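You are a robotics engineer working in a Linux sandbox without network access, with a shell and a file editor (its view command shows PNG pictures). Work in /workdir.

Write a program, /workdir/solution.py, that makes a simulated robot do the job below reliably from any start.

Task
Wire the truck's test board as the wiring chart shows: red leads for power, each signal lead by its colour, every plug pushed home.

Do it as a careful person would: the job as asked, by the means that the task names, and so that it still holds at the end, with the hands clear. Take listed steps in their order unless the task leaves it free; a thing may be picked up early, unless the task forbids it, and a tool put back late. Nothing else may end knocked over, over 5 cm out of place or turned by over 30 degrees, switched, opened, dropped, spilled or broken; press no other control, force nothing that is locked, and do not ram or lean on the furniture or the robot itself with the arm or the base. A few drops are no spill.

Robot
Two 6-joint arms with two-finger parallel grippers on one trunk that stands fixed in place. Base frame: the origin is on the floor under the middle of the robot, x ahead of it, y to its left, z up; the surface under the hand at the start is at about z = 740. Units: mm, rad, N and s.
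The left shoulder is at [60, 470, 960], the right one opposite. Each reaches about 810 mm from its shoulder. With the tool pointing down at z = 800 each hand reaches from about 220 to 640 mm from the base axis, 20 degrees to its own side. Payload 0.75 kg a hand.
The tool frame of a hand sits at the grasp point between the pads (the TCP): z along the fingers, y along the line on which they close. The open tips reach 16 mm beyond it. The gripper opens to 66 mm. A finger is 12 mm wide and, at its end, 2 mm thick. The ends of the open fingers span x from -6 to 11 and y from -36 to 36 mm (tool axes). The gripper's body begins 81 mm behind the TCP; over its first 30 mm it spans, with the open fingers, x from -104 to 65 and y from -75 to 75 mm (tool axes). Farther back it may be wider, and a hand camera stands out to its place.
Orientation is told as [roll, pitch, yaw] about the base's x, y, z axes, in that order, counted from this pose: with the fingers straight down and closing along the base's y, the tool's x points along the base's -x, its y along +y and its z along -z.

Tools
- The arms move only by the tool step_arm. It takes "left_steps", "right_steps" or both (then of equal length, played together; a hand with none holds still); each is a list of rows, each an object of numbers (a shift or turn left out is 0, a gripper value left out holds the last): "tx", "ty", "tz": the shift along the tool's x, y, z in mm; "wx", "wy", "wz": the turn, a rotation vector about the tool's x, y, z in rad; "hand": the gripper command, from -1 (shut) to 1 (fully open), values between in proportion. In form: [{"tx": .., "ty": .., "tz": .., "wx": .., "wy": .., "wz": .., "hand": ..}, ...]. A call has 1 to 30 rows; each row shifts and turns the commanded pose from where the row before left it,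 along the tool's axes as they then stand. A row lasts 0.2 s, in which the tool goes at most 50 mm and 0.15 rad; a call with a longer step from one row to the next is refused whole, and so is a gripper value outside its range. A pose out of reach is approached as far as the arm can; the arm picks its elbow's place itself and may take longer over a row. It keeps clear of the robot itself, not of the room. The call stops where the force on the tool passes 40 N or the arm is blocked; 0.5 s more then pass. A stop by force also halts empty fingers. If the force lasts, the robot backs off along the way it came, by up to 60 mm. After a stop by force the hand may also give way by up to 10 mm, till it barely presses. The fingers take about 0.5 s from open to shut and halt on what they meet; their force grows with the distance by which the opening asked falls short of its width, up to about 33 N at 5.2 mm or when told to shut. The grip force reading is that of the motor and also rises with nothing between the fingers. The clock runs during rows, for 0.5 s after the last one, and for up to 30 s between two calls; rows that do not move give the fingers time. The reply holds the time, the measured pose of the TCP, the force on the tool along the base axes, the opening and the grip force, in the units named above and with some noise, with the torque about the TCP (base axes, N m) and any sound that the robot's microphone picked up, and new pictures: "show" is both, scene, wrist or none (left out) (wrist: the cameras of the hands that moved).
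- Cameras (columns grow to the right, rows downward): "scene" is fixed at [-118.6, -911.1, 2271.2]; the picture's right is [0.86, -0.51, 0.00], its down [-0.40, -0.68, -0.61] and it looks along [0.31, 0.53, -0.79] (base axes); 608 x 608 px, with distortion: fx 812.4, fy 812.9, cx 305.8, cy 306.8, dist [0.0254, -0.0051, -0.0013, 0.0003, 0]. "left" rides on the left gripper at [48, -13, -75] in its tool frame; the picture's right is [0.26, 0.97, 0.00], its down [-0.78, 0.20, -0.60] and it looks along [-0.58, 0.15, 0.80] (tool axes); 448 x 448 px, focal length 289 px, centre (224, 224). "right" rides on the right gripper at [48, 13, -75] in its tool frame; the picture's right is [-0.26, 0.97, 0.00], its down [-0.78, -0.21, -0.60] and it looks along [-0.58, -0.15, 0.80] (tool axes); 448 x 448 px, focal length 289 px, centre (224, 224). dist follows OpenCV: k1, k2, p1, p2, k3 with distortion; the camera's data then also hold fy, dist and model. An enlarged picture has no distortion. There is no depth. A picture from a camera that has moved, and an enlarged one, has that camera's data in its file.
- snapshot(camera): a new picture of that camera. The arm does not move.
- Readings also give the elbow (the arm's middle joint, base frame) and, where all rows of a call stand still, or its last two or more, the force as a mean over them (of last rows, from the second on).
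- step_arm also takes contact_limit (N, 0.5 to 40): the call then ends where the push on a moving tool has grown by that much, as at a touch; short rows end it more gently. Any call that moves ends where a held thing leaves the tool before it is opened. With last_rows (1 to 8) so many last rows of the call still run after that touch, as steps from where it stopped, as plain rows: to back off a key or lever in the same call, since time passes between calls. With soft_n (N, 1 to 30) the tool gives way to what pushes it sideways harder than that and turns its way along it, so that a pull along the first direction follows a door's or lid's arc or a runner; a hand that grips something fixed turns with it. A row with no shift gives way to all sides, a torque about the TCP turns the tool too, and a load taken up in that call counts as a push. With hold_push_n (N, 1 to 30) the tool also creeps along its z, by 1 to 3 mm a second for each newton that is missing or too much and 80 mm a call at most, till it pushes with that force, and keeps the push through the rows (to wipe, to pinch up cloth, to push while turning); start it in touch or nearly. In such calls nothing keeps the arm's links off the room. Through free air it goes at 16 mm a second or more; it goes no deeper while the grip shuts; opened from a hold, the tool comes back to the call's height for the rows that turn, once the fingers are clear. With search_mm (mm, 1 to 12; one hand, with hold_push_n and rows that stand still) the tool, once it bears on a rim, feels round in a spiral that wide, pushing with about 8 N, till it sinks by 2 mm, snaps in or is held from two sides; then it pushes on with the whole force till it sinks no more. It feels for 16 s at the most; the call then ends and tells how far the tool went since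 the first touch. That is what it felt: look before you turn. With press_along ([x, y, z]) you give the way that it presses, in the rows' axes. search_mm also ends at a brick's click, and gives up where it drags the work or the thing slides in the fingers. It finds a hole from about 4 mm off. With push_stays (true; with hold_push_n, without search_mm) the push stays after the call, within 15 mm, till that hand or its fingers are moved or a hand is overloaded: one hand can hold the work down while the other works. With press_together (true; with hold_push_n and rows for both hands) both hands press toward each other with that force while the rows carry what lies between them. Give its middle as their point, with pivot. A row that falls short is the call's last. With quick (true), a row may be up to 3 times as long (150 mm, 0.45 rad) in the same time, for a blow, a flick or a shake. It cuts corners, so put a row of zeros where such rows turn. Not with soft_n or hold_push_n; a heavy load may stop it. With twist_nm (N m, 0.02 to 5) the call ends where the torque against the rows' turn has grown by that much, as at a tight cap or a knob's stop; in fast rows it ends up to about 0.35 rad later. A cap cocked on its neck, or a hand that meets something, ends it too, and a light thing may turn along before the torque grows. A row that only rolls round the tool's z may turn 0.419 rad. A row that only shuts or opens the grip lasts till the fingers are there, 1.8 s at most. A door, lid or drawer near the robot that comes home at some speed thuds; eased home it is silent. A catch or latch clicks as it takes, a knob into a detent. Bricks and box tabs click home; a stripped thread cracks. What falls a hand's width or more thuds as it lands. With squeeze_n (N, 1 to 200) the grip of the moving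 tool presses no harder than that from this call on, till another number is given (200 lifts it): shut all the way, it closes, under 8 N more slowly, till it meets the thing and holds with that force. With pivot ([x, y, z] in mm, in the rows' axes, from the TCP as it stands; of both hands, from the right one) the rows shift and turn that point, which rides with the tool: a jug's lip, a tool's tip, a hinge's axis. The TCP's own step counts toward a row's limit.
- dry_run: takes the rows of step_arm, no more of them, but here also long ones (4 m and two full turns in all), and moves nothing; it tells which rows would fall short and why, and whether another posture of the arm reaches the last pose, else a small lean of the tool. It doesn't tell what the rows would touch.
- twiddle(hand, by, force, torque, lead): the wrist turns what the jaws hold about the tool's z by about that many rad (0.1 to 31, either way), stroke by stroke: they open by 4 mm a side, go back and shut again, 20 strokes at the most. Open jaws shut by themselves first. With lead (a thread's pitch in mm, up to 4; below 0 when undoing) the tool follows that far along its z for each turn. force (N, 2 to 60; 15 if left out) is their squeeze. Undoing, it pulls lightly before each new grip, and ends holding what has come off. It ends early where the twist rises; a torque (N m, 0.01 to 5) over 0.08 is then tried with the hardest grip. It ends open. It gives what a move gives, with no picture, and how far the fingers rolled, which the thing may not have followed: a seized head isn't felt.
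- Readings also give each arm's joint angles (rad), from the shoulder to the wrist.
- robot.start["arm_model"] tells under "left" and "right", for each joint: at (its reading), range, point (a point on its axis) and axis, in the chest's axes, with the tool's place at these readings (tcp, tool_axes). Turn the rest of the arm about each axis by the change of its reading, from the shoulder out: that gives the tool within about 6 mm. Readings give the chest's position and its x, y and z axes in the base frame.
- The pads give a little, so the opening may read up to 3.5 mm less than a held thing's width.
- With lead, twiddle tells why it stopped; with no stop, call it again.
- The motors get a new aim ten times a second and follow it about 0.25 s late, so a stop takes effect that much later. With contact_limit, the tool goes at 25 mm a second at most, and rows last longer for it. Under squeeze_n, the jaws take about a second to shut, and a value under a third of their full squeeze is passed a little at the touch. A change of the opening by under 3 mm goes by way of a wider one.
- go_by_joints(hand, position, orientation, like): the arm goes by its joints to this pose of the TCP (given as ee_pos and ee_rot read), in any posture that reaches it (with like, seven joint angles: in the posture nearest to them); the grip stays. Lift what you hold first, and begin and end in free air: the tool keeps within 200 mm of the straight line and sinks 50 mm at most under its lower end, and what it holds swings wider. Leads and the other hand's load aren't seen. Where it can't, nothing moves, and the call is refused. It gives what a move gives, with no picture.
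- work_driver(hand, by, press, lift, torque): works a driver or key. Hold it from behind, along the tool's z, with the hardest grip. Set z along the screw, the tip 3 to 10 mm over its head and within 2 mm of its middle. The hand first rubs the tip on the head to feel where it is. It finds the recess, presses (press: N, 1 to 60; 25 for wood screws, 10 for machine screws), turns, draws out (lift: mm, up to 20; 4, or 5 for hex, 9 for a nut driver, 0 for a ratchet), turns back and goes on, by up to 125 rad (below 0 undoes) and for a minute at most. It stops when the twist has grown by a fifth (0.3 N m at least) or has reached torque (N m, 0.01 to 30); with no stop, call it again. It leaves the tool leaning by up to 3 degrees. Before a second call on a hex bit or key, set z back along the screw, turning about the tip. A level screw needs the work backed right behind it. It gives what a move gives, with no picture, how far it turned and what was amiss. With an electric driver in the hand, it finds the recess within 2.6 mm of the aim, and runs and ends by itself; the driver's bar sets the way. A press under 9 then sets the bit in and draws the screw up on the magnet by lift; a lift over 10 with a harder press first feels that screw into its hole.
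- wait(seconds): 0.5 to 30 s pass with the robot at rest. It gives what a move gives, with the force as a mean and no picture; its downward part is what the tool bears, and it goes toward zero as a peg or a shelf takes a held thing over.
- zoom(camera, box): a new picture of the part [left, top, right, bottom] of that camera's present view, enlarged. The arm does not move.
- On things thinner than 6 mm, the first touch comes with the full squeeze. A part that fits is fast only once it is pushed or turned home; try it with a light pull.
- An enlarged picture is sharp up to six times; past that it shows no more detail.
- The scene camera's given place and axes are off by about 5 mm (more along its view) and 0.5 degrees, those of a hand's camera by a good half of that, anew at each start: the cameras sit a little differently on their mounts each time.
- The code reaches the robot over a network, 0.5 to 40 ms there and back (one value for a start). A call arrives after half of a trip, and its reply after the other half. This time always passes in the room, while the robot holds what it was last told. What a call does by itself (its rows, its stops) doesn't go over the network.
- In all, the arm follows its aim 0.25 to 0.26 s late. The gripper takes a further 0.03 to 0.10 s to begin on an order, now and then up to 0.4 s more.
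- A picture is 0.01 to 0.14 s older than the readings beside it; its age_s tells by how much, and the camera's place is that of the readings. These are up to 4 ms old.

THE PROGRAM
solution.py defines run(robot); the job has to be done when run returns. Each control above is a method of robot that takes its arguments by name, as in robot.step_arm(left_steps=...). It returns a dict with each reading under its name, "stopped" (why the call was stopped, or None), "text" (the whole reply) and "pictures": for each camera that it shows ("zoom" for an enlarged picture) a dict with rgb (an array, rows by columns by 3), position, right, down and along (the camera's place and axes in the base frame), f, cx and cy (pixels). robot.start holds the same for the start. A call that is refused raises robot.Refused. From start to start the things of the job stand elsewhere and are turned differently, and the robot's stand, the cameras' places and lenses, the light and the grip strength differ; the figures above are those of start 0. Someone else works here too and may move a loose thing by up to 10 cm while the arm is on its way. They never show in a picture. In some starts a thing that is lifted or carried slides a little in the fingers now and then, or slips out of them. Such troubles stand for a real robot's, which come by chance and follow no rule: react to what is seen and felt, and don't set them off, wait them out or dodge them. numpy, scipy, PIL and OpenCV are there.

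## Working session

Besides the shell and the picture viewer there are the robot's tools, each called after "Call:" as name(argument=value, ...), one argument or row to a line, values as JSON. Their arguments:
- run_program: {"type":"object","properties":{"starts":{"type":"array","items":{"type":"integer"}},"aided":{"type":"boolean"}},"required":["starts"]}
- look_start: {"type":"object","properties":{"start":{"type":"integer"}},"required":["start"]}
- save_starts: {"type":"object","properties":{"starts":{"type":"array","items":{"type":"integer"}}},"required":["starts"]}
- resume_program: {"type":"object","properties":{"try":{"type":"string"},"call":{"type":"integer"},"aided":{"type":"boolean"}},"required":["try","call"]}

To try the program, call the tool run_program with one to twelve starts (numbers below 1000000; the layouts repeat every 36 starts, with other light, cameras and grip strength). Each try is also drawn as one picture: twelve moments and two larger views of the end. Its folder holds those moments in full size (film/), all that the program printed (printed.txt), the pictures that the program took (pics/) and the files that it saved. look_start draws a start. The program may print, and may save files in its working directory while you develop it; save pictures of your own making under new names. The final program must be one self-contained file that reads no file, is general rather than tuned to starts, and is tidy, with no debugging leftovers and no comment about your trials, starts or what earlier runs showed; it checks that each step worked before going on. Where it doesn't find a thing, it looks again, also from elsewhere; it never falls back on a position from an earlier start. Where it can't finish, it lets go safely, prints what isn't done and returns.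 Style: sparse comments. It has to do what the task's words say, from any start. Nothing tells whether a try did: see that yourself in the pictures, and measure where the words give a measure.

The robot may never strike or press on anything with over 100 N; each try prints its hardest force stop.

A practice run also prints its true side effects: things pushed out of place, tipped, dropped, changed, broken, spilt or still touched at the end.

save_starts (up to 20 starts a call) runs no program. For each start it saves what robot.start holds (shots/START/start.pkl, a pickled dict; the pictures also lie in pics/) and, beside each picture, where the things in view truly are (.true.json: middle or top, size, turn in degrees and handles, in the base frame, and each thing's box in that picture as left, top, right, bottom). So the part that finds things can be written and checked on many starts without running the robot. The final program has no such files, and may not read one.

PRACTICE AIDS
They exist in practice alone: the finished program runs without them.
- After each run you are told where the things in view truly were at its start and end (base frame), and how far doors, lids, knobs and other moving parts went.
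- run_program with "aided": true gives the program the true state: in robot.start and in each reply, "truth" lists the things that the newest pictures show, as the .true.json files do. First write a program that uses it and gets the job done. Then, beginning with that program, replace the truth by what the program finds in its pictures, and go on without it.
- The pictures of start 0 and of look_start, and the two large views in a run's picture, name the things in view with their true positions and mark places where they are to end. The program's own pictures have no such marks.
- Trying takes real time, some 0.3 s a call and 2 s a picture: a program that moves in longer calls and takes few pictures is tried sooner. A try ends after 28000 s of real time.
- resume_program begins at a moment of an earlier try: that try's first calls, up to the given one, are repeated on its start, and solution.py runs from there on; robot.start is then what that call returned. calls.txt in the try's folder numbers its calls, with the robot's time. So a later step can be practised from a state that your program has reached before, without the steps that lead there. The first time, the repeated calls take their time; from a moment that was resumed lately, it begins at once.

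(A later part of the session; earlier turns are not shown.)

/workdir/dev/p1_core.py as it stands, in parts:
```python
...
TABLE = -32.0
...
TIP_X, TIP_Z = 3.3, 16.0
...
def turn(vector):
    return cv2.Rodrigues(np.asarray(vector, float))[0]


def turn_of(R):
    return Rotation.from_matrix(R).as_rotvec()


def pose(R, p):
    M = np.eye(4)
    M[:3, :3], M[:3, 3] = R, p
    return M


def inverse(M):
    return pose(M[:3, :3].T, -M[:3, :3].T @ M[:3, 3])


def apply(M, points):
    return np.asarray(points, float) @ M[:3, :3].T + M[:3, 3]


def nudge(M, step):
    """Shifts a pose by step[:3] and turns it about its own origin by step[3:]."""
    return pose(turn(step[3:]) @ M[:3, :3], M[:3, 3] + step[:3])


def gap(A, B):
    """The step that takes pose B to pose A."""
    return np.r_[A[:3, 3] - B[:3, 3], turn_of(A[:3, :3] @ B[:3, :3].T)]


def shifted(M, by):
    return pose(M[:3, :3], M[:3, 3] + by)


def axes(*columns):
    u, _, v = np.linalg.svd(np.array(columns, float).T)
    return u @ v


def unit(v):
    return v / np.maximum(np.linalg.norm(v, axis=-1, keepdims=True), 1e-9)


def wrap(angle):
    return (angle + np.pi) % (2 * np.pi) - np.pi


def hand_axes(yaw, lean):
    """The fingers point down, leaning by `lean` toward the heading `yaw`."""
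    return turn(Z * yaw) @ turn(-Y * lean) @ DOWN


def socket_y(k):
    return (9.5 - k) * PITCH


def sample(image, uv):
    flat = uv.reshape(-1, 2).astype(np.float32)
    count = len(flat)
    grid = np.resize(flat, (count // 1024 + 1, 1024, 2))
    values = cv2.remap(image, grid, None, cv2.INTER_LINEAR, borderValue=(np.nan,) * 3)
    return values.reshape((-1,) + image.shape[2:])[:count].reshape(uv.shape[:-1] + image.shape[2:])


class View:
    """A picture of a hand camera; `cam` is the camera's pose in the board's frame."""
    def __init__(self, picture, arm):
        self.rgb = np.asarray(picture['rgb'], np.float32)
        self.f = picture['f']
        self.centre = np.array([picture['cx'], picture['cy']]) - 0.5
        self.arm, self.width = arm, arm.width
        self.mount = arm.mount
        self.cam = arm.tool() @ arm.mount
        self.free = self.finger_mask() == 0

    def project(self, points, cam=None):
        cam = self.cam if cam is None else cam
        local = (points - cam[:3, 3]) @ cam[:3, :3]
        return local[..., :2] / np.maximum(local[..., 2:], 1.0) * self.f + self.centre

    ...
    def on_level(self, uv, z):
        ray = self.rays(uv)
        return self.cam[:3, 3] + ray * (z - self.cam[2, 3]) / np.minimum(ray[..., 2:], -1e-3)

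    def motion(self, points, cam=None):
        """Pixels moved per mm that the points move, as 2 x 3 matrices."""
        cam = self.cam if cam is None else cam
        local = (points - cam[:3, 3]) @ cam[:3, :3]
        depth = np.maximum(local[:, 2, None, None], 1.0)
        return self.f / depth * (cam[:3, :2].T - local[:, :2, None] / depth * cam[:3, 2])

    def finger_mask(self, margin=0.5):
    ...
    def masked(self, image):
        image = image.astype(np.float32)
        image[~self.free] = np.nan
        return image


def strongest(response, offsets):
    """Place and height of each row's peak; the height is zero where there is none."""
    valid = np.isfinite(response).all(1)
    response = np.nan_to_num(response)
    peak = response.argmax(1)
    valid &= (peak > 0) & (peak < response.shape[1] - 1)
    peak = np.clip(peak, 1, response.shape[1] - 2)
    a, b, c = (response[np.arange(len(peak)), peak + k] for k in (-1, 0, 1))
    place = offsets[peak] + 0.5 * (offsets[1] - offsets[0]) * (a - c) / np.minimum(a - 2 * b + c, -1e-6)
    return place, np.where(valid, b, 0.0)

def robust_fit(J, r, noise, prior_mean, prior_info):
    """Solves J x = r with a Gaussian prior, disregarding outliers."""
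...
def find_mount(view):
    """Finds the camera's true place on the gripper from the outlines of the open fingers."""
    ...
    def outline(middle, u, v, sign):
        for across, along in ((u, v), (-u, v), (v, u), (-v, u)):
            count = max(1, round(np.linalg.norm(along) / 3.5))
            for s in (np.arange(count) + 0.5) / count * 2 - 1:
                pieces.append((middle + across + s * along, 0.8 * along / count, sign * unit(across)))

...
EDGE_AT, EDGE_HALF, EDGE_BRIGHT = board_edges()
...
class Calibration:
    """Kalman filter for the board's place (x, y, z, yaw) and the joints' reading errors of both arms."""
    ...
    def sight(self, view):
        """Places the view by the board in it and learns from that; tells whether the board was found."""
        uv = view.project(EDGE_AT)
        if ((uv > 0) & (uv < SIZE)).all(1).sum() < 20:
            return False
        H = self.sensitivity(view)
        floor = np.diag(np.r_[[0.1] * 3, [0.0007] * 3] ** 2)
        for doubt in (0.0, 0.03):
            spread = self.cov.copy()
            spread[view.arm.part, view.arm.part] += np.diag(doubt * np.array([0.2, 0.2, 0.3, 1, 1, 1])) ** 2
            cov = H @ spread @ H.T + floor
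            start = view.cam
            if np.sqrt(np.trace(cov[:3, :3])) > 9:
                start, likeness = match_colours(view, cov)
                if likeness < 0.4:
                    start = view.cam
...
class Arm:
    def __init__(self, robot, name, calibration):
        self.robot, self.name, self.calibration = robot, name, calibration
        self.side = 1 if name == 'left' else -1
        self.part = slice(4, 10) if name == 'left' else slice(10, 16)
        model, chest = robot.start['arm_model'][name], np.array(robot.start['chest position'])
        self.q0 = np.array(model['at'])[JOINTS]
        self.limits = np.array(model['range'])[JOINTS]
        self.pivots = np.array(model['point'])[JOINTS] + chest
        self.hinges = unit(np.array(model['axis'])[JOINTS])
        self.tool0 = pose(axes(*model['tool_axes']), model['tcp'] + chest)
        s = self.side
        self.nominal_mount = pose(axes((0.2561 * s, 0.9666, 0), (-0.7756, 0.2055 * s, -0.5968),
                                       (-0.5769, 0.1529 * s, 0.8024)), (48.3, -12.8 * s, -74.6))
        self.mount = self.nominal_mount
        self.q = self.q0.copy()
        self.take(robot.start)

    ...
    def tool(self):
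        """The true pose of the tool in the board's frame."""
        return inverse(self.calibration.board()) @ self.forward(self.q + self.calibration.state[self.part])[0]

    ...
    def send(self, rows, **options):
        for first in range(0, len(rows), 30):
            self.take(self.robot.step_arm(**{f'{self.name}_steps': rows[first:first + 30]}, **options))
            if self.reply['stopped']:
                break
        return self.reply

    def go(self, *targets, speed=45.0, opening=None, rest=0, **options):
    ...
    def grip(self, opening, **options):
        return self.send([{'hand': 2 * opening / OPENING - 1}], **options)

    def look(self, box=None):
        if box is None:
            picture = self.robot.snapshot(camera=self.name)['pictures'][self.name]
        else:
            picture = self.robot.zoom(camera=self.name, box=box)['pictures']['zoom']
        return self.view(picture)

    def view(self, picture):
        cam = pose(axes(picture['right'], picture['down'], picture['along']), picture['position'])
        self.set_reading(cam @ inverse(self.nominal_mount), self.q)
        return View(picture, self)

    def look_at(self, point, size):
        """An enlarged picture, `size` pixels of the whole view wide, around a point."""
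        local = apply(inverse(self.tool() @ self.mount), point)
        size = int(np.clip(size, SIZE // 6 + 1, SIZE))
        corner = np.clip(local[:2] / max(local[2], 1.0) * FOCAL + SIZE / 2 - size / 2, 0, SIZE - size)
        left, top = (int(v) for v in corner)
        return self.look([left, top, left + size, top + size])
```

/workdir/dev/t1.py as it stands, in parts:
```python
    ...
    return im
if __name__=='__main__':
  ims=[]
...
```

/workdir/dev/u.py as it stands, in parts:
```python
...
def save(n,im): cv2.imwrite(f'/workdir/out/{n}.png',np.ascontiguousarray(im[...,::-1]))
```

```bash
cd /workdir && sed -i 's/for doubt in (0.0, 0.03):/for doubt in (0.0, 0.03, 0.07):/' dev/p1_core.py && cat > dev/p2_plugs.py <<'E'


# ---------------------------------------------------------------- plugs

def ring(x, radius, count=12):
    angles = np.arange(count) * 2 * np.pi / count
    return np.c_[np.full(count, x), radius * np.cos(angles), radius * np.sin(angles)]


def block(back, front, y, z, bevel=0.4):
    corners = [(back, y - bevel, z - bevel), (back + bevel, y, z - bevel), (back + bevel, y - bevel, z),
               (front, y - bevel, z - bevel), (front - bevel, y, z - bevel), (front - bevel, y - bevel, z)]
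    return np.array([(a, b * s, c * t) for a, b, c in corners for s in (1, -1) for t in (1, -1)])


class Shape:
    """A plug in its own frame: the origin is the middle of the body and x points into the socket."""

    def __init__(self, body, nose, sleeve_radius, width, facets):
        self.shoulder, self.tip = body[:, 0].max(), nose[:, 0].max()
        self.tail, self.rest = -self.shoulder - 9, body[:, 2].max()
        sleeve = np.vstack([ring(-self.shoulder, sleeve_radius), ring(self.tail, sleeve_radius)])
        self.solids, self.width, self.facets = [body, nose, sleeve], width, facets


POWER = Shape(block(-10, 10, 7.87, 4.27), block(8, 18, 5.9, 2.8), 3.1, 16.0, 2)
SIGNAL = Shape(np.vstack([ring(-11, 5.1, 6), ring(-10.1, 6, 6), ring(10.1, 6, 6), ring(11, 5.1, 6)]),
               np.vstack([ring(11, 1.8), ring(23.3, 1.8), ring(24.5, 1.25), ring(25, 0.4)]), 2.7, 10.4, 6)

# For each colour: where it lies in the plane of hues, and the mix of channels in which it stands out.
HUES = {'yellow': (0.24, 0.71), 'red': (0.70, 0.37), 'orange': (0.48, 0.53), 'green': (-0.57, 0.06),
        'blue': (-0.25, -0.62), 'purple': (0.33, -0.41)}
DARK = (-0.33, -0.34, -0.33)
MIXES = {'yellow': (0, 1, -1), 'orange': (0.6, 0.2, -0.8), 'green': (-1.5, 2, -0.5), 'blue': (-0.7, -0.3, 1),
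         'purple': (0.8, -1.8, 1), 'black': DARK}


def shape_of(colour):
    return POWER if colour == 'yellow' else SIGNAL


def plug_outline(view, shape, M, spacing):
    """Points on a plug's outline (in its own frame), their outward normals in the picture and their parts."""
    flats = [view.project(apply(M, solid)) for solid in shape.solids]
    hulls = [cv2.convexHull(uv.astype(np.float32), returnPoints=False)[:, 0] for uv in flats]
    sides = [unit(uv[np.roll(hull, -1)] - uv[hull])[:, ::-1] * [1, -1] for uv, hull in zip(flats, hulls)]
    from_behind = apply(inverse(M), view.cam[:3, 3])[0] < -shape.shoulder
    points, normals, parts = [], [], []
    for k, (solid, uv, hull) in enumerate(zip(shape.solids, flats, hulls)):
        ends = np.roll(hull, -1)
        reach = np.r_[0, np.cumsum(np.linalg.norm(uv[ends] - uv[hull], axis=1))]
        along = np.arange(spacing / 2, reach[-1], spacing)
        edge = np.searchsorted(reach, along) - 1
        share = ((along - reach[edge]) / np.diff(reach)[edge])[:, None]
        at = solid[hull[edge]] * (1 - share) + solid[ends[edge]] * share
        here = view.project(apply(M, at))
        keep = at[:, 0] > shape.tail + 0.1
        for other in range(3):
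            if other != k and not (k == 2 and from_behind):
                outside = np.einsum('nij,ij->ni', here[:, None] - flats[other][hulls[other]], sides[other])
                keep &= outside.max(1) > 0.3 * spacing
        if k == 2:
            keep &= at[:, 0] < -shape.shoulder - 0.1
        if k != 1 or shape is POWER:
            points.append(at[keep])
            normals.append(sides[k][edge[keep]])
            parts.append(np.full(keep.sum(), k))
    return np.vstack(points), np.vstack(normals), np.concatenate(parts)


def fit_plug(view, colour, start, spread, reaches=(3.0, 2.0, 1.2, 0.7, 0.5), expected=None):
    """Fits a plug to its outline. `spread` is the doubt about `expected`, along and about its own axes.

    Returns the pose and the share of the outline in sight that fits.
    """
    shape, M = shape_of(colour), start
    expected = start if expected is None else expected
    frame = np.kron(np.eye(2), expected[:3, :3])
    prior = frame @ np.diag(1 / np.array(spread, float) ** 2) @ frame.T
    images = view.mixed(MIXES[colour]), view.mixed(DARK)
    scale = view.f / max(apply(inverse(view.cam), M[:3, 3])[2], 30.0)
    blur = max(0.8, 0.15 * scale)
    share = 0.0
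    for reach in reaches:
        points, normals, parts = plug_outline(view, shape, M, max(0.8 * scale, 1.5))
        if len(points) < 8:
            return M, 0.0
        points = apply(M, points)
        offsets = np.arange(-reach * scale - 2 * blur, reach * scale + 2 * blur, blur / 2)
        spots = view.project(points)[:, None] + normals[:, None] * offsets[:, None]
        profile = np.where(parts[:, None] == 2, sample(images[1], spots), sample(images[0], spots))
        response = -gaussian_filter1d(profile, 2, order=1, mode='nearest') * 5
        middle = np.isfinite(response[:, len(offsets) // 2])
        place, height = strongest(np.nan_to_num(response) * np.exp(-0.5 * (offsets / offsets[0]) ** 2), offsets)
        seen = middle & (height > 0.07)
        pull = np.einsum('ni,nij->nj', normals, view.motion(points))
        J = np.hstack([pull, np.cross(points - M[:3, 3], pull)])[seen]
        noise = np.hypot(0.3 * reach * scale, 0.3)
        step, _, misfit = robust_fit(J, place[seen], noise, gap(expected, M), prior)
        M = nudge(M, step)
        share = np.sum(misfit < 1.5) / (middle.sum() + 5)
    return M, share
E
python3 - <<'E'
s=open('/workdir/dev/p1_core.py').read()
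s=s.replace('''        image[~self.free] = np.nan
        return image
''','''        image[~self.free] = np.nan
        return image

    def balanced(self):
        """The picture with the table's grey at about one."""
        if self.even is None:
            rgb = self.rgb / self.cast
            grey = rgb.mean(2)[::4, ::4]
            self.even = rgb / np.float32(max(np.percentile(grey, 90), 60))
        return self.even

    def mixed(self, weights):
        return self.masked(self.balanced() @ np.float32(weights))
''')
s=s.replace('''        self.mount = arm.mount
        self.cam =''','''        self.mount, self.cast, self.even = arm.mount, arm.cast, None
        self.cam =''')
s=s.replace('''        self.mount = self.nominal_mount
''','''        self.mount, self.cast = self.nominal_mount, np.ones(3, np.float32)
''')
open('/workdir/dev/p1_core.py','w').write(s)
E
cat > dev/dbg.py <<'E'


# ---- debugging aids
import pickle, time
np.set_printoptions(precision=2, suppress=True, linewidth=200)
_count = [0]
def dump(view, tag, **more):
    _count[0] += 1
    d = dict(rgb=view.rgb.astype(np.uint8), f=view.f, centre=view.centre, cam=view.cam, mount=view.mount, cast=view.cast, width=view.width, name=view.arm.name, tag=tag, **more)
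    pickle.dump(d, open('v%04d_%s.pkl' % (_count[0], tag), 'wb'))
E
cat > dev/dv.py <<'E'
import sys,glob; sys.path.insert(0,'/workdir/dev')
from u import pickle,save
exec(open('/workdir/dev/p1_core.py').read()); exec(open('/workdir/dev/p2_plugs.py').read())
np.set_printoptions(precision=2,suppress=True,linewidth=200)
def load(f):
    d=pickle.load(open(f,'rb')); v=View.__new__(View); v.__dict__.update(d); v.rgb=v.rgb.astype(np.float32); v.even=None; v.free=v.finger_mask()==0; v.file=f; return v
def run_dir(n): return glob.glob('/workdir/runs/%03d_*'%int(n))[0]
def views(n,pat='*'): return [load(f) for f in sorted(glob.glob(run_dir(n)+'/v[0-9]*_'+pat+'.pkl'))]
def draw(v,board=True,plugs=None,fingers=True,gain=1):
    im=np.clip(v.rgb*gain,0,255).astype(np.uint8)
    if board:
        for a,b in zip(v.project(EDGE_AT-EDGE_HALF),v.project(EDGE_AT+EDGE_HALF)):
            if abs(a).max()<2000: cv2.line(im,tuple((a*16).astype(int)),tuple((b*16).astype(int)),(255,0,255),1,cv2.LINE_AA,4)
    if fingers:
        c,_=cv2.findContours((~v.free).astype(np.uint8),cv2.RETR_LIST,cv2.CHAIN_APPROX_NONE); cv2.drawContours(im,c,-1,(0,120,120),1)
    for col,M in (plugs if plugs is not None else getattr(v,'plugs',[])):
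        for s in shape_of(col).solids: cv2.polylines(im,[cv2.convexHull(np.clip(v.project(apply(M,s))*16,-1e6,1e6).astype(np.int32))],True,(255,255,255),1,cv2.LINE_AA,4)
    cv2.putText(im,v.file.split('/')[-1][1:-4],(3,14),0,.5,(255,0,0),1,cv2.LINE_AA)
    return im
def sheet(ims,cols=4,name='m',size=None):
    if size: ims=[cv2.resize(i,(size,size*i.shape[0]//i.shape[1]),interpolation=cv2.INTER_AREA) for i in ims]
    ims=list(ims)+[ims[0]*0]*(-len(ims)%cols); save(name,np.vstack([np.hstack(ims[i:i+cols]) for i in range(0,len(ims),cols)]))
if __name__=='__main__':
    fs=sorted(glob.glob(run_dir(sys.argv[1])+'/v[0-9]*.pkl')); sel=[]
    for a in sys.argv[2].split(','):
        if a[0].isdigit():
            lo,_,hi=a.partition('-'); sel+=[f for f in fs if int(lo)<=int(f.split('/')[-1][1:5])<=int(hi or lo)]
        else: sel+=[f for f in fs if a in f.split('/')[-1]]
    raw='raw' in sys.argv
    ims=[draw(load(f),not raw,[] if raw else None,not raw) for f in sel[:24]]
    sheet(ims,min(len(ims),4 if len(ims)<=12 else 6),size=None if len(ims)<=8 else 380 if len(ims)<=12 else 300)
E
cat > dev/e1.py <<'E'


def setup(robot):
    c = Calibration(); arms = {}
    for h in ('left', 'right'):
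        a = arms[h] = Arm(robot, h, c)
        v = a.look([60, 100, 388, 428]); a.mount, q = find_mount(v)
        v = a.look(); ok = c.sight(v)
        g = np.stack(np.meshgrid(np.arange(-200, -10, 5.), np.arange(-400, 400, 5.)), -1)
        px = sample(v.masked(v.rgb), v.project(np.concatenate([g, np.full(g.shape[:2] + (1,), TABLE)], -1))).reshape(-1, 3)
        w = np.nanmedian(px, 0); a.cast = (w / w.mean()).astype(np.float32)
        ok2 = c.sight(a.look([112, 112, 336, 336]))
        print(h, a.mount[:3, 3], q, ok, ok2, c.state[:4], a.cast)
    return c, arms

def hand_at(p, yaw, lean):
    """tip centre at p"""
    R = hand_axes(yaw, lean)
    return pose(R, np.array(p) - R @ [TIP_X, 0, TIP_Z])

def goto(a, T, tag='', n=3, tol=1.0, **kw):
    aim = T
    for k in range(n):
        r = a.go(aim, rest=2, **kw); kw.pop('opening', None)
        e = gap(T, a.tool())
        print(tag, 't=%.1f' % r['clock'], 'err', e[:3], np.degrees(e[3:]), 'F', a.force, r['stopped'])
        if np.linalg.norm(e[:3]) < tol: break

def run(robot):
    c, arms = setup(robot)
    for h, col, p, yaw in (('left', 'yellow', (-56, 155, TABLE + 4.3), -0.06), ('right', 'blue', (-45, -70, TABLE + 5.2), 0)):
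        a = arms[h]; lean = 0.55
        a.cmd = a.reading
        T = hand_at(np.array(p) + [-30, 0, 70], yaw, lean)
        goto(a, T, 'above', n=1)
        v = a.look(); print(c.sight(v), v.share); dump(v, 'above')
        v = a.look_at(p, 150); dump(v, 'above')
        for k in range(3):
            r = a.send([{'tx': 0.0}] * 2); print('still', gap(T, a.tool())[:3])
        for k in range(3):
            r = a.send([{'tx': 1.0}]); print('tx1', gap(T, a.tool())[:3])
        r = a.go(T, contact_limit=10); print('cl', gap(T, a.tool())[:3])
E
cat dev/p1_core.py dev/p2_plugs.py dev/dbg.py dev/e1.py > solution.py
```

```text
(no output)
```

```bash
cd /workdir && cat >> dev/p2_plugs.py <<'E'


def colour_maps(even):
    """How much each pixel of a white-balanced picture is of each lead's colour, from 0 to 1."""
    r, g, b = np.moveaxis(even, -1, 0)
    top = np.maximum(even.max(-1), 0.25)
    u, v = (r - g) / top, ((r + g) / 2 - b) / top
    strength, hue = np.hypot(u, v), np.arctan2(v, u)
    maps = {}
    for name, (hue_u, hue_v) in HUES.items():
        width = 0.2 if name in ('yellow', 'orange', 'red') else 0.4
        near = np.clip(2 - 2 * np.abs(wrap(hue - np.arctan2(hue_v, hue_u))) / width / 1.2, 0, 1)
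        maps[name] = near * np.clip((strength / np.hypot(hue_u, hue_v) - 0.35) / 0.3, 0, 1)
    maps['black'] = np.clip((0.55 - top) / 0.15, 0, 1) * np.clip((0.4 - strength) / 0.15, 0, 1)
    return maps


def find_plugs(view, colour, middle, half, level=None):
    """Plugs of a colour that lie within `half` (x, y) of `middle`, as (score, pose), the best first."""
    shape = shape_of(colour)
    level = TABLE + shape.rest if level is None else level
    xs = np.arange(middle[0] - half[0] - 30, min(middle[0] + half[0] + 30, 0))
    ys = np.arange(middle[1] - half[1] - 30, middle[1] + half[1] + 30)
    grid = np.stack(np.meshgrid(xs, ys, [level], indexing='ij'), -1)[:, :, 0]
    maps = colour_maps(view.balanced())
    own, dark = (np.nan_to_num(sample(view.masked(maps[name]), view.project(grid))) for name in (colour, 'black'))
    dx, dy = np.mgrid[-26:27, -26:27]
    headings = np.arange(24) * np.pi / 12
    scores = []
    for heading in headings:
        along = dx * np.cos(heading) + dy * np.sin(heading)
        across = np.abs(dy * np.cos(heading) - dx * np.sin(heading))
        front = shape.tip if shape is POWER else shape.shoulder
        side = 7 if shape is POWER else 5
        body = (along > -shape.shoulder) & (along < front - 1) & (across < np.where(along < shape.shoulder, side, 5))
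        around = (np.abs(along) < 12) & (across > side + 4) & (across < side + 7)
        around |= (along > front + 4) & (along < front + 7) & (across < side)
        sleeve = (along > shape.tail) & (along < -shape.shoulder - 2) & (across < 2.5)
        scores.append(cv2.filter2D(own, -1, np.float32(body / body.sum() - 0.5 * around / around.sum()))
                      + 0.3 * cv2.filter2D(dark, -1, np.float32(sleeve / sleeve.sum())))
    scores = np.array(scores)
    best, found = scores.max(0), []
    while best.max() > 0.62:
        i, j = np.unravel_index(best.argmax(), best.shape)
        found.append((best[i, j], pose(turn(Z * headings[scores[:, i, j].argmax()]), grid[i, j])))
        best[np.linalg.norm(grid - grid[i, j], axis=-1) < 13] = 0
    return found
E
cat > dev/t6.py <<'E'
from dv import *
import time
V=pickle.load(open('out/v006.pkl','rb')); ims=[]
for n in (1,7,11,25,32,35,2,27):
    v=V[n]; v.cast=np.ones(3); v.even=None; v.file='/x%d.pkl'%n; P=[]; t=time.time()
    for col in ('yellow','black','green','blue'):
        for s,M in find_plugs(v,col,v.on_level([224,120],TABLE),(100,120)):
            M2,q=fit_plug(v,col,M,[3,3,1,.1,.1,.2]); print(n,col,'%.2f %.2f'%(s,q),M2[:3,3],np.degrees(turn_of(M2[:3,:3]))); P.append((col,M2))
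    ims.append(draw(v,False,P)); print(time.time()-t)
sheet(ims)
E
python3 dev/t6.py
```

```text
1 yellow 1.30 0.91 [-46.26 162.07 -30.05] [-4.03  0.11 -3.22]
1 yellow 1.28 0.96 [-22.26 225.3  -29.34] [-0.33 -0.62 -0.58]
1 yellow 1.21 0.88 [-21.35 268.4  -30.15] [11.56 -0.91  0.28]
1 yellow 1.03 0.58 [-48.83 121.24 -29.32] [-9.45 -1.46 -7.67]
1 yellow 1.00 0.27 [ -9.3  265.77 -28.5 ] [  5.5  -31.48 161.4 ]
1 yellow 0.93 0.22 [ -7.83 227.47 -27.8 ] [  -6.51    0.32 -164.83]
1 yellow 0.88 0.77 [-87.46 227.99 -28.54] [ -0.12  -1.9  -37.42]
1 yellow 0.68 0.20 [-33.32 162.46 -28.52] [  -0.52  -29.95 -167.99]
1 black 0.94 0.05 [ -2.82 252.74 -26.81] [ -0.27  -0.01 104.61]
1 black 0.94 0.03 [ -1.86 292.07 -26.88] [-0.39  0.37 93.36]
1 black 0.89 0.06 [ -3.73 241.98 -26.87] [   0.56    1.21 -102.09]
1 black 0.85 0.04 [ -2.77 279.63 -26.99] [  -2.06    6.74 -111.75]
1 black 0.84 0.16 [ -1.33 207.94 -26.84] [ -0.24  -0.07 -91.28]
1 black 0.73 0.16 [-13.65 254.68 -26.85] [   0.3    -0.22 -177.18]
1 black 0.72 0.17 [  1.47 218.97 -26.74] [  3.04  -4.91 -89.86]
1 black 0.65 0.06 [ -0.48 195.11 -26.81] [  1.32  -0.06 -96.81]
1.0203959941864014
7 yellow 1.30 0.86 [-45.43 161.98 -29.42] [-0.05 -0.83 -2.6 ]
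7 yellow 1.19 0.95 [-20.56 225.73 -29.73] [ 1.55 -1.55 -0.46]
7 yellow 1.19 0.92 [-20.33 268.59 -29.45] [ 0.1  -1.14 -0.83]
7 yellow 1.18 0.80 [-87.14 228.09 -28.41] [ -0.45   0.31 -37.22]
7 yellow 0.89 0.42 [-10.23 271.4  -27.13] [ -1.18  -3.83 179.6 ]
7 yellow 0.87 0.49 [-14.49 226.25 -27.3 ] [ -19.06   12.82 -172.02]
7 yellow 0.73 0.45 [-34.1  158.58 -31.29] [ 13.07  29.59 167.83]
7 yellow 0.67 0.38 [-31.52 267.1  -27.39] [-10.7  -11.65  -3.87]
0.9382827281951904
11 yellow 1.30 0.95 [-46.15 163.3  -29.9 ] [ 3.47 -0.   -2.74]
11 yellow 1.30 0.96 [-48.65 120.67 -29.15] [-2.69  0.67 -3.39]
11 yellow 1.29 0.94 [-54.24  75.47 -29.84] [ 0.81  0.46 -5.73]
11 yellow 1.16 0.94 [-22.03 226.28 -29.52] [ 2.44 -1.24 -0.73]
11 yellow 1.13 0.94 [-21.94 268.15 -28.63] [-5.65 -1.02 -1.06]
11 yellow 1.09 0.82 [-87.41 229.58 -30.4 ] [ -4.83   1.29 -37.22]
11 yellow 0.88 0.18 [-109.89  197.68  -27.3 ] [  1.77  -8.17 -70.08]
11 yellow 0.85 0.43 [-12.94 226.51 -27.68] [   5.29    8.75 -168.68]
11 yellow 0.76 0.40 [-41.03 120.84 -29.6 ] [ -23.91   -5.95 -173.85]
11 yellow 0.70 0.25 [-44.97  75.97 -29.12] [  -3.    -23.78 -168.97]
11 yellow 0.70 0.48 [-38.75 163.69 -28.6 ] [ -19.76   15.2  -171.53]
11 black 0.98 0.14 [-13.93 211.93 -26.86] [  1.13   0.21 173.94]
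11 black 0.97 0.07 [ -0.14 129.92 -26.78] [  1.15  -0.27 -93.03]
11 black 0.97 0.00 [ -0.93 166.96 -26.8 ] [ -0.  -0. -90.]
11 black 0.96 0.00 [ -0.93 189.96 -26.8 ] [ -0.  -0. -90.]
11 black 0.93 0.00 [ -0.93 153.96 -26.8 ] [ -0.  -0. -90.]
11 black 0.93 0.03 [ -2.67 206.64 -26.76] [  1.54  -0.61 101.43]
11 black 0.70 0.24 [-26.11 213.69 -26.74] [  -0.73   10.39 -177.4 ]
11 black 0.69 0.10 [  1.36 217.72 -26.66] [ 0.87 -0.18 85.37]
11 black 0.67 0.14 [ -0.57 116.94 -26.92] [  4.03  -4.11 -94.71]
11 black 0.65 0.19 [-29.68 220.04 -26.88] [  1.19  -4.16 163.13]
1.091580867767334
25 black 1.26 0.75 [ -40.18 -180.69  -27.64] [  8.35   2.55 161.89]
25 black 1.24 0.79 [ -27.65 -140.46  -27.56] [  8.4   -3.89 162.85]
25 black 1.16 0.19 [ -30.51 -184.55  -26.41] [  7.77  -4.07 -30.84]
25 black 1.15 0.18 [ -18.83 -140.99  -26.79] [-6.57  1.73  3.37]
25 black 0.95 0.22 [ -55.11 -178.44  -26.71] [   1.16    9.67 -178.54]
25 black 0.93 0.22 [ -42.16 -138.42  -26.48] [   4.58  -20.7  -176.97]
25 black 0.90 0.12 [  -1.78 -138.45  -26.58] [-4.83  2.57 18.36]
25 black 0.88 0.13 [ -15.64 -181.2   -26.85] [ 2.62  2.4  12.86]
25 black 0.86 0.16 [   3.23 -123.6   -26.66] [-4.46  0.35 84.33]
25 black 0.80 0.08 [   0.04 -159.5   -26.67] [ -4.03   3.57 -98.06]
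25 black 0.80 0.04 [  -0.31 -202.21  -26.83] [  -0.6    -0.33 -101.53]
25 black 0.78 0.09 [  -0.17 -172.52  -26.85] [ -3.77   1.95 -95.22]
25 black 0.76 0.12 [  -0.17 -185.56  -26.61] [  2.84  -1.19 -93.56]
25 black 0.66 0.04 [  -0.05 -111.4   -26.64] [ 0.78 -0.   97.73]
25 black 0.64 0.11 [ -12.12 -156.43  -26.77] [  3.32   0.58 -65.8 ]
25 green 0.97 0.71 [-101.18 -151.83  -27.17] [ -2.79  -5.27 175.84]
25 blue 1.29 0.89 [-39.23 -56.65 -28.62] [ 1.62 13.8   1.62]
1.0714771747589111
32 black 1.27 0.82 [ -39.97 -180.64  -27.29] [ -0.78   2.23 -17.58]
32 black 1.26 0.78 [ -26.37 -140.68  -28.08] [ -2.65   2.03 -17.3 ]
32 black 1.16 0.31 [ -44.71 -179.31  -26.76] [  3.99  -3.66 167.14]
32 black 1.16 0.60 [ -31.93 -139.67  -25.84] [ -4.95  11.52 159.02]
32 black 0.93 0.23 [ -14.08 -142.06  -27.46] [3.42 7.85 4.1 ]
32 black 0.92 0.16 [ -26.31 -183.15  -27.61] [-2.28 -0.41 -4.9 ]
32 black 0.79 0.14 [ -63.56 -168.86  -26.94] [ -0.42  -1.52 159.91]
32 black 0.76 0.35 [ -48.14 -137.79  -26.75] [-19.33  36.68 170.68]
32 black 0.75 0.21 [ -89.58 -168.58  -28.03] [-0.06 -9.59 27.68]
32 black 0.73 0.30 [-108.66 -172.48  -26.73] [   4.43  -11.16 -155.77]
32 black 0.70 0.27 [-114.02 -184.29  -27.95] [  13.83   -0.99 -143.64]
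32 black 0.66 0.17 [ -78.4  -141.42  -26.84] [   2.16   -0.47 -150.1 ]
32 black 0.65 0.26 [ -73.53 -175.44  -26.33] [  0.03   4.58 -11.01]
32 green 1.28 0.92 [-100.09 -151.89  -28.13] [-1.2   3.17 -5.13]
32 green 1.08 0.80 [ -97.5  -109.97  -27.23] [  6.34   0.11 176.66]
32 blue 1.29 0.89 [-36.48 -54.9  -29.45] [ 5.76 -1.38 -4.65]
32 blue 0.64 0.34 [-51.46 -56.65 -26.9 ] [   3.21   14.33 -176.33]
1.027773380279541
35 yellow 1.06 0.94 [-58.27  35.33 -28.65] [-3.38  0.22 -5.71]
35 yellow 0.64 0.25 [-49.56  35.84 -27.8 ] [  -9.84   -3.8  -160.27]
35 black 1.30 0.40 [ -41.79 -177.24  -24.14] [ 23.89  -1.57 -14.15]
35 black 1.12 0.28 [ -55.98 -175.71  -25.86] [   2.12    0.6  -173.37]
35 black 1.04 0.29 [ -32.24 -133.56  -26.49] [ 8.9  -1.03  6.48]
35 black 0.97 0.27 [ -48.36 -130.64  -26.82] [ -4.19  -2.58 163.21]
35 black 0.91 0.39 [ -34.15 -181.33  -26.84] [ -6.92   4.28 -33.89]
35 black 0.85 0.16 [ -68.63 -168.73  -27.68] [ 10.16  10.82 160.5 ]
35 black 0.77 0.36 [ -81.91 -175.42  -26.94] [ 12.37   0.68 177.12]
35 black 0.74 0.08 [ -23.95 -133.68  -26.75] [ 0.02 -0.83 -7.27]
35 black 0.68 0.31 [ -62.13 -139.08  -26.7 ] [   1.16   10.29 -166.01]
35 black 0.66 0.38 [ -83.59 -144.57  -26.73] [  -3.29   -7.32 -151.82]
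35 green 1.28 0.88 [ -97.01 -110.73  -30.27] [ 2.39 -2.37 -3.17]
35 green 1.23 0.82 [-100.86 -152.96  -29.13] [ 4.71 -1.01 -4.44]
35 blue 1.27 0.94 [-39.94 -57.19 -27.26] [ 0.52  5.14 -4.65]
35 blue 1.27 0.94 [-35.91 -15.25 -27.75] [-2.05  7.03 -2.83]
1.261932373046875
2 yellow 1.30 0.96 [-22.69 225.2  -28.44] [ 0.16 -0.79 -0.6 ]
2 yellow 1.24 0.96 [-22.05 267.56 -28.83] [-0.72 -1.53 -1.1 ]
2 yellow 0.93 0.18 [-10.3  265.55 -28.29] [ 15.51 -25.15 163.04]
2 yellow 0.85 0.23 [-12.95 226.29 -27.9 ] [   1.38    6.08 -169.43]
2 black 0.75 0.13 [  0.44 285.76 -26.44] [ 7.01  4.44 86.72]
2 black 0.69 0.08 [  5.15 257.1  -26.56] [ -5.05  -1.1  -71.21]
2 black 0.65 0.16 [  2.31 270.75 -26.62] [ 0.58  0.44 89.38]
2 black 0.64 0.06 [  3.83 238.31 -26.57] [ 4.07  4.28 74.52]
2 black 0.63 0.23 [  1.38 222.81 -26.75] [  4.95  -5.89 -89.9 ]
1.1563873291015625
27 black 1.24 0.92 [ -40.15 -180.71  -27.78] [ -1.23   5.62 -18.04]
27 black 1.24 0.78 [ -27.73 -140.45  -27.15] [  7.03  -3.81 163.17]
27 black 1.16 0.12 [ -18.9  -141.46  -26.95] [-14.15  11.18   2.13]
27 black 1.09 0.25 [ -50.72 -178.58  -27.3 ] [ -2.13 -13.13 179.03]
27 black 1.03 0.20 [ -24.78 -180.85  -27.22] [  6.53  -1.53 -13.95]
27 black 0.93 0.17 [ -39.92 -134.48  -26.68] [ -2.14   6.68 144.86]
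27 black 0.89 0.26 [  -7.22 -141.94  -27.61] [-18.47  -0.73 -14.6 ]
27 black 0.69 0.33 [ -67.6  -174.89  -27.15] [  1.53  -5.77 172.97]
27 black 0.66 0.26 [  -0.31 -133.15  -26.51] [-0.81 -1.32 90.06]
1.1513917446136475
```

View /workdir/out/m.png

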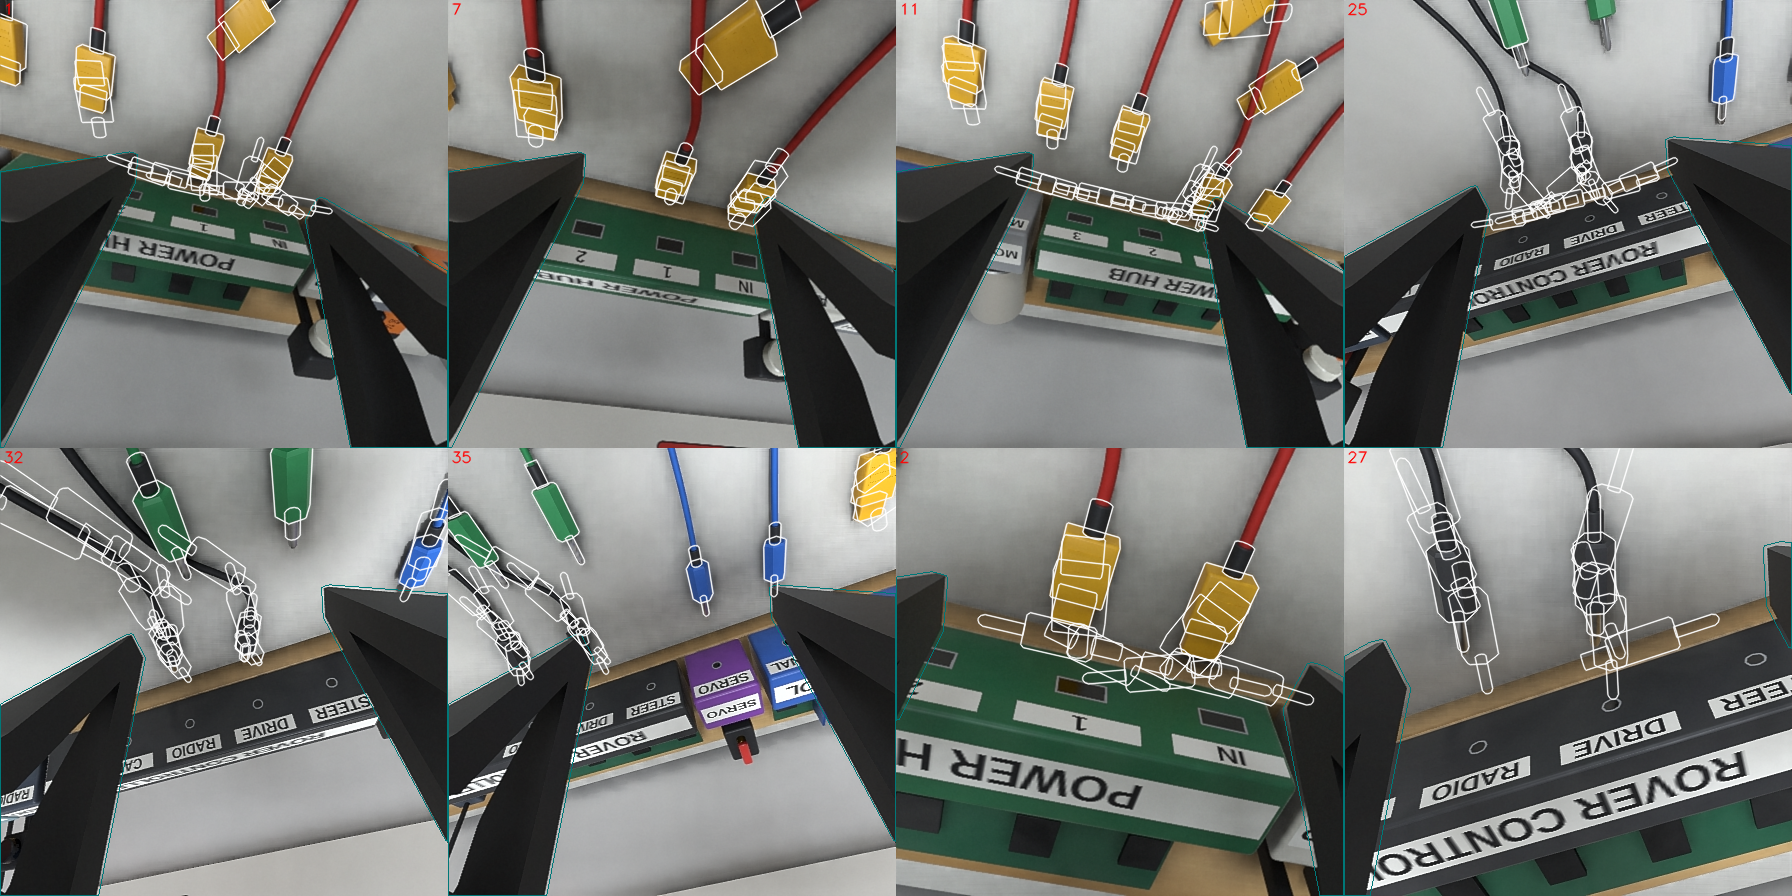

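```bash
cd /workdir && python3 - <<'E'
s=open('dev/e1.py').read()
s=s[:s.index('def run(')]
open('dev/e0.py','w').write(s)
E
cat > dev/e1.py <<'E'

def locate(a, c, col, p, M=None, spread=(3, 3, 1, .1, .1, .2)):
    v = a.look(); ok = c.sight(v)
    if M is None:
        M = min(find_plugs(v, col, p, (25, 25)), key=lambda f: np.linalg.norm(f[1][:2, 3] - p[:2]) - 50 * f[0])[1]
    M, q = fit_plug(v, col, M, spread); dump(v, 'wide', plugs=[(col, M)])
    v = a.look_at(M[:3, 3], 150)
    M, q2 = fit_plug(v, col, M, spread); dump(v, 'zoom', plugs=[(col, M)])
    print(' plug', ok, '%.2f %.2f' % (q, q2), M[:3, 3], np.degrees(turn_of(M[:3, :3])))
    return M

def in_hand(a, col, G, tag):
    M = a.tool() @ G
    v = a.look_at(M[:3, 3], 150); M = a.tool() @ G
    M, q = fit_plug(v, col, M, (2, 1, 2, .15, .15, .05)); dump(v, tag, plugs=[(col, M)])
    G2 = inverse(a.tool()) @ M
    print(' held', tag, '%.2f' % q, G2[:3, 3], np.degrees(gap(G2, G)[3:]), 'w', a.width)
    return G2

def run(robot):
    c, arms = setup(robot)
    for h, col, p, k, lean in (('left', 'yellow', (-46, 162, TABLE + 4.3), 6, 0.5), ('right', 'blue', (-40, -57, TABLE + 5.2), 14, 0.6)):
        a = arms[h]; p = np.array(p); sh = shape_of(col)
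        goto(a, hand_at(p + [-25, 0, 60], 0, lean), 'above', n=1)
        M = locate(a, c, col, p)
        p = M[:3, 3].copy(); p[2] = TABLE + sh.rest; yaw = np.arctan2(M[1, 0], M[0, 0])
        goto(a, hand_at(p + [0, 0, 14], yaw, lean), 'near', n=2, opening=sh.width + 14)
        M = locate(a, c, col, p, M); p[:2] = M[:2, 3]; yaw = np.arctan2(M[1, 0], M[0, 0])
        goto(a, hand_at(p + [0, 0, -0.5], yaw, lean), 'down', n=3, speed=6)
        M = locate(a, c, col, p, M); G = inverse(a.tool()) @ M; print('G', G[:3, 3])
        a.grip(0); print('grip', a.width, a.reply[h + '_grip_force'])
        G = in_hand(a, col, G, 'shut')
        goto(a, shifted(a.tool(), [-15, 0, 35]), 'lift', n=1, speed=15)
        G = in_hand(a, col, G, 'lift')
        goal = pose(np.eye(3), [-sh.tip - 8, socket_y(k), 0])
        if col != 'yellow':
            roll = np.arctan2((a.tool() @ G)[2, 1], (a.tool() @ G)[1, 1]); goal[:3, :3] = turn(X * roll)
        goto(a, goal @ inverse(G), 'front', n=2, speed=25)
        for i in range(3):
            v = a.look(); print(c.sight(v), v.share); dump(v, 'front', plugs=[(col, a.tool() @ G)])
            G = in_hand(a, col, G, 'front')
            goto(a, goal @ inverse(G), 'front', n=1)
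        dump(a.look_at([0, socket_y(k), 0], 200), 'last', plugs=[(col, a.tool() @ G)])
        pickle.dump(dict(state=c.state, cov=c.cov, G=G, mounts={n: (b.mount, b.cast) for n, b in arms.items()}), open('state_%s.pkl' % h, 'wb'))
        print(repr(c.state), repr(G), repr(a.mount), repr(a.cast))
    robot.snapshot(camera='scene')
E
cat dev/p1_core.py dev/p2_plugs.py dev/dbg.py dev/e0.py dev/e1.py > solution.py
```

```text
(no output)
```

Call:
run_program(
  starts=[0],
)

```text
start 0: the program ran to its end; ended at 40 s after 63 calls; force stops 0; side effects: power lead a is still touched; blue signal lead b is still touched; picture: runs/007_start0/film.png
truly, at the start (base frame, mm): red power lead middle [377.0, 409.0, 743.0]; power plug middle [472.0, 414.0, 744.0], turned -100.0 degrees; power plug middle [465.0, 373.0, 744.0], turned -100.0 degrees; red power lead middle [420.0, 231.0, 747.0]; power plug middle [511.0, 257.0, 744.0], turned -91.0 degrees; power plug middle [511.0, 215.0, 744.0], turned -91.0 degrees; red power lead middle [360.0, 258.0, 743.0]; power plug middle [447.0, 218.0, 744.0], turned -127.0 degrees; power plug middle [421.0, 185.0, 744.0], turned -127.0 degrees; red power lead middle [393.0, 137.0, 743.0]; power plug middle [487.0, 153.0, 744.0], turned -93.0 degrees; power plug middle [485.0, 111.0, 744.0], turned -93.0 degrees; red power lead middle [385.0, 54.0, 743.0]; power plug middle [479.0, 66.0, 744.0], turned -95.0 degrees; power plug middle [475.0, 25.0, 744.0], turned -95.0 degrees; black signal lead middle [413.0, -182.0, 742.0]
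truly, at the end (base frame, mm): red power lead middle [377.0, 409.0, 743.0]; red power lead middle [420.0, 231.0, 747.0]; power plug middle [511.0, 257.0, 744.0], turned -91.0 degrees; power plug middle [511.0, 215.0, 744.0], turned -91.0 degrees; red power lead middle [360.0, 258.0, 743.0]; power plug middle [447.0, 218.0, 744.0], turned -127.0 degrees; power plug middle [421.0, 185.0, 744.0], turned -127.0 degrees; red power lead middle [407.0, 137.0, 750.0]; power plug middle [508.0, 139.0, 770.0], turned -91.0 degrees; power plug middle [486.0, 110.0, 744.0], turned -89.0 degrees; red power lead middle [385.0, 54.0, 743.0]; power plug middle [479.0, 66.0, 744.0], turned -95.0 degrees; power plug middle [475.0, 25.0, 744.0], turned -95.0 degrees; black signal lead middle [413.0, -182.0, 742.0]; black signal plug middle [509.0, -151.0, 745.0], turned -107.0 degrees; black signal plug middle [497.0, -191.0, 745.0], turned -107.0 degrees
,  -0.02,  -0.01,   0.03,   0.  ,  -0.01,   0.  ,   0.03,  -0.06,   0.06]) array([[-0.89,  0.02, -0.46,  3.9 ],
       [ 0.02,  1.  ,  0.01,  0.05],
       [ 0.46,  0.  , -0.89, 13.45],
       [ 0.  ,  0.  ,  0.  ,  1.  ]]) array([[  0.26,  -0.78,  -0.58,  53.05],
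       [  0.97,   0.21,   0.15, -14.8 ],
       [ -0.  ,  -0.6 ,   0.8 , -74.07],
       [  0.  ,   0.  ,   0.  ,   1.  ]]) array([1.01, 1.  , 0.99], dtype=float32)
above t=22.9 err [-2.62  5.05  1.  ] [ 0.36 -0.39  0.24] F [-1.9 -2.9  0.8] None
 plug True 0.91 0.95 [-40.05 -57.23 -26.81] [-0.19  2.81 -4.81]
near t=24.5 err [ 3.22 -4.62  0.58] [-0.4  -0.07 -0.31] F [-2.4 -3.   0.3] None
near t=25.6 err [ 0.02 -2.19 -0.28] [ 0.02  0.38 -0.14] F [-1.7 -1.3  1.1] None
 plug True 0.94 0.93 [-40.24 -57.18 -26.54] [ 0.13  2.01 -5.24]
down t=27.3 err [ 0.74  1.28 -1.11] [ 0.23 -0.17  0.26] F [-2.5 -2.3  1.6] None
down t=28.5 err [ 0.75  1.18 -0.12] [ 0.23 -0.16  0.15] F [-1.2 -2.5  1.4] None
down t=29.6 err [-1.65 -2.73 -0.7 ] [-0.53  0.24 -0.24] F [-1.6 -1.9  0.9] None
 plug True 0.90 0.92 [-40.78 -57.06 -26.41] [ 0.37  1.64 -5.36]
G [ 4.46 -3.02 15.02]
grip 10.4 33.3
 held shut 0.37 [ 2.06 -2.33 17.51] [10.99  0.33  3.03] w 10.4
lift t=32.3 err [ 0.77  2.76 13.05] [ 0.95 -0.63  0.32] F [ 2.   3.7 -2. ] None
 held lift 0.87 [ 3.43 -0.22 16.33] [-7.08 -2.78 -4.47] w 10.4
front t=34.5 err [ 1.32 -1.7   0.83] [-0.27 -0.19  0.03] F [ 2.7  1.8 -1.9] None
front t=35.7 err [ 0.69 -0.78 -0.69] [-0.21  0.08  0.04] F [ 2.9  2.6 -0.9] None
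True 0.6896551724137931
 held front 0.89 [ 3.84 -0.07 15.39] [-1.05  0.8   0.76] w 10.4
front t=37.0 err [ 0.5   2.69 -1.85] [-0.15 -0.36  0.22] F [-0.4 -1.1 -0.2] None
True 0.6923076923076923
 held front 0.88 [ 3.85 -0.08 15.4 ] [ 0.18 -0.12 -0.2 ] w 10.4
front t=38.3 err [-1.48 -0.84 -5.35] [-0.18  0.62  0.27] F [-1.5 -1.7  0.1] None
True 0.6410256410256411
 held front 0.86 [ 3.81 -0.07 15.47] [-0.66 -0.11  0.34] w 10.4
front t=39.6 err [-1.24 -0.29 -4.86] [-0.3   0.45 -0.31] F [-1.4 -2.   0.2] None
array([539.68,  -5.76, 771.86,   0.01,   0.  ,   0.  ,  -0.  ,  -0.03,  -0.01,   0.03,   0.  ,  -0.01,   0.01,   0.04,  -0.06,   0.06]) array([[-0.83,  0.  , -0.56,  3.81],
       [-0.03,  1.  ,  0.04, -0.07],
       [ 0.56,  0.05, -0.83, 15.47],
       [ 0.  ,  0.  ,  0.  ,  1.  ]]) array([[ -0.26,  -0.78,  -0.58,  48.31],
       [  0.97,  -0.21,  -0.15,  11.18],
       [  0.  ,  -0.6 ,   0.8 , -72.72],
       [  0.  ,   0.  ,   0.  ,   1.  ]]) array([1., 1., 1.], dtype=float32)
```

```bash
cd /workdir && head -32 runs/007_start0/printed.txt | cut -c1-200; python3 dev/dv.py 7 4-9,14,15,21-24,29,30
```

```text
left [ 53.05 -14.8  -74.07] 0.9166666666666666 True True [539.27  -7.88 772.2   -0.01] [1.01 1.   0.99]
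right [ 48.31  11.18 -72.72] 0.9166666666666666 True True [543.5   -4.55 772.69   0.  ] [1. 1. 1.]
above t=4.6 err [-0.35  3.88 -5.29] [ 0.72  0.31 -0.  ] F [ 1.2 -0.4  0.5] None
 plug True 0.95 0.68 [-44.32 163.91 -30.63] [ 2.87 -2.28 -2.73]
near t=6.2 err [ 2.05 -3.81  3.85] [-0.32 -0.71 -0.07] F [-2.8  2.1  1.5] None
near t=7.3 err [-1.33 -1.38  1.31] [-0.23 -0.03  0.07] F [-1.1  1.6  0.7] None
 plug True 0.95 0.90 [-46.26 163.17 -28.2 ] [ 1.11 -0.71 -3.07]
down t=9.0 err [-0.01  1.72 -2.52] [-0.09  0.2  -0.1 ] F [-1.4  0.   0.6] None
down t=10.2 err [-1.05  3.25 -3.12] [0.29 0.57 0.21] F [ 1.  -0.7  1.6] None
down t=11.3 err [ 0.23 -0.47  0.42] [ 0.25 -0.01  0.21] F [ 0.6 -0.8  3.5] None
 plug True 0.91 0.75 [-45.67 163.3  -28.42] [ 0.71 -0.81 -3.  ]
G [ 3.02  0.02 15.88]
grip 14.8 33.7
 held shut 0.92 [ 3.71  0.18 13.81] [ 1.16 -0.51 -1.96] w 14.8
lift t=14.1 err [ 2.83 -4.77 13.28] [-0.82 -0.87 -0.26] F [ 2.  -1.4 -1.9] None
 held lift 0.92 [ 3.83  0.12 13.55] [-0.31  0.05  0.08] w 14.8
front t=15.5 err [  4.34   3.4  -11.12] [0.47 0.47 0.41] F [-2.1  1.3 -0.4] None
front t=16.6 err [-0.49  0.73  0.61] [0.04 0.09 0.03] F [-1.5  1.8  0.5] None
True 0.696969696969697
 held front 0.92 [ 3.9   0.05 13.47] [ 0.07 -0.05  0.31] w 15.2
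front t=17.9 err [0.61 0.95 1.26] [ 0.11 -0.25 -0.03] F [-0.7  0.6 -0.1] None
True 0.6774193548387096
 held front 0.92 [ 3.94  0.04 13.38] [0.09 0.07 0.04] w 15.2
front t=19.2 err [0.49 0.01 1.42] [ 0.06 -0.05  0.04] F [ 1.  -1.9 -0.6] None
True 0.7
 held front 0.92 [ 3.9   0.05 13.45] [-0.04 -0.04  0.07] w 14.8
front t=20.5 err [ 0.47 -0.04  1.53] [-0.01 -0.02  0.06] F [ 1.6 -2.  -0.1] None
array([541.55,  -3.6 , 772.75,   0.01,  -0.  ,  -0.  ,  -0.  ,  -0.02,  -0.01,   0.03,   0.  ,  -0.01,   0.  ,   0.03,  -0.06,   0.06]) array([[-0.89,  0.02, -0.46,  3.9 ],
       [ 0.02,  1.  ,  0.01,  0.05],
       [ 0.46,  0.  , -0.89, 13.45],
       [ 0.  ,  0.  ,  0.  ,  1.  ]]) array([[  0.26,  -0.78,  -0.58,  53.05],
       [  0.97,   0.21,   0.15, -14.8 ],
```

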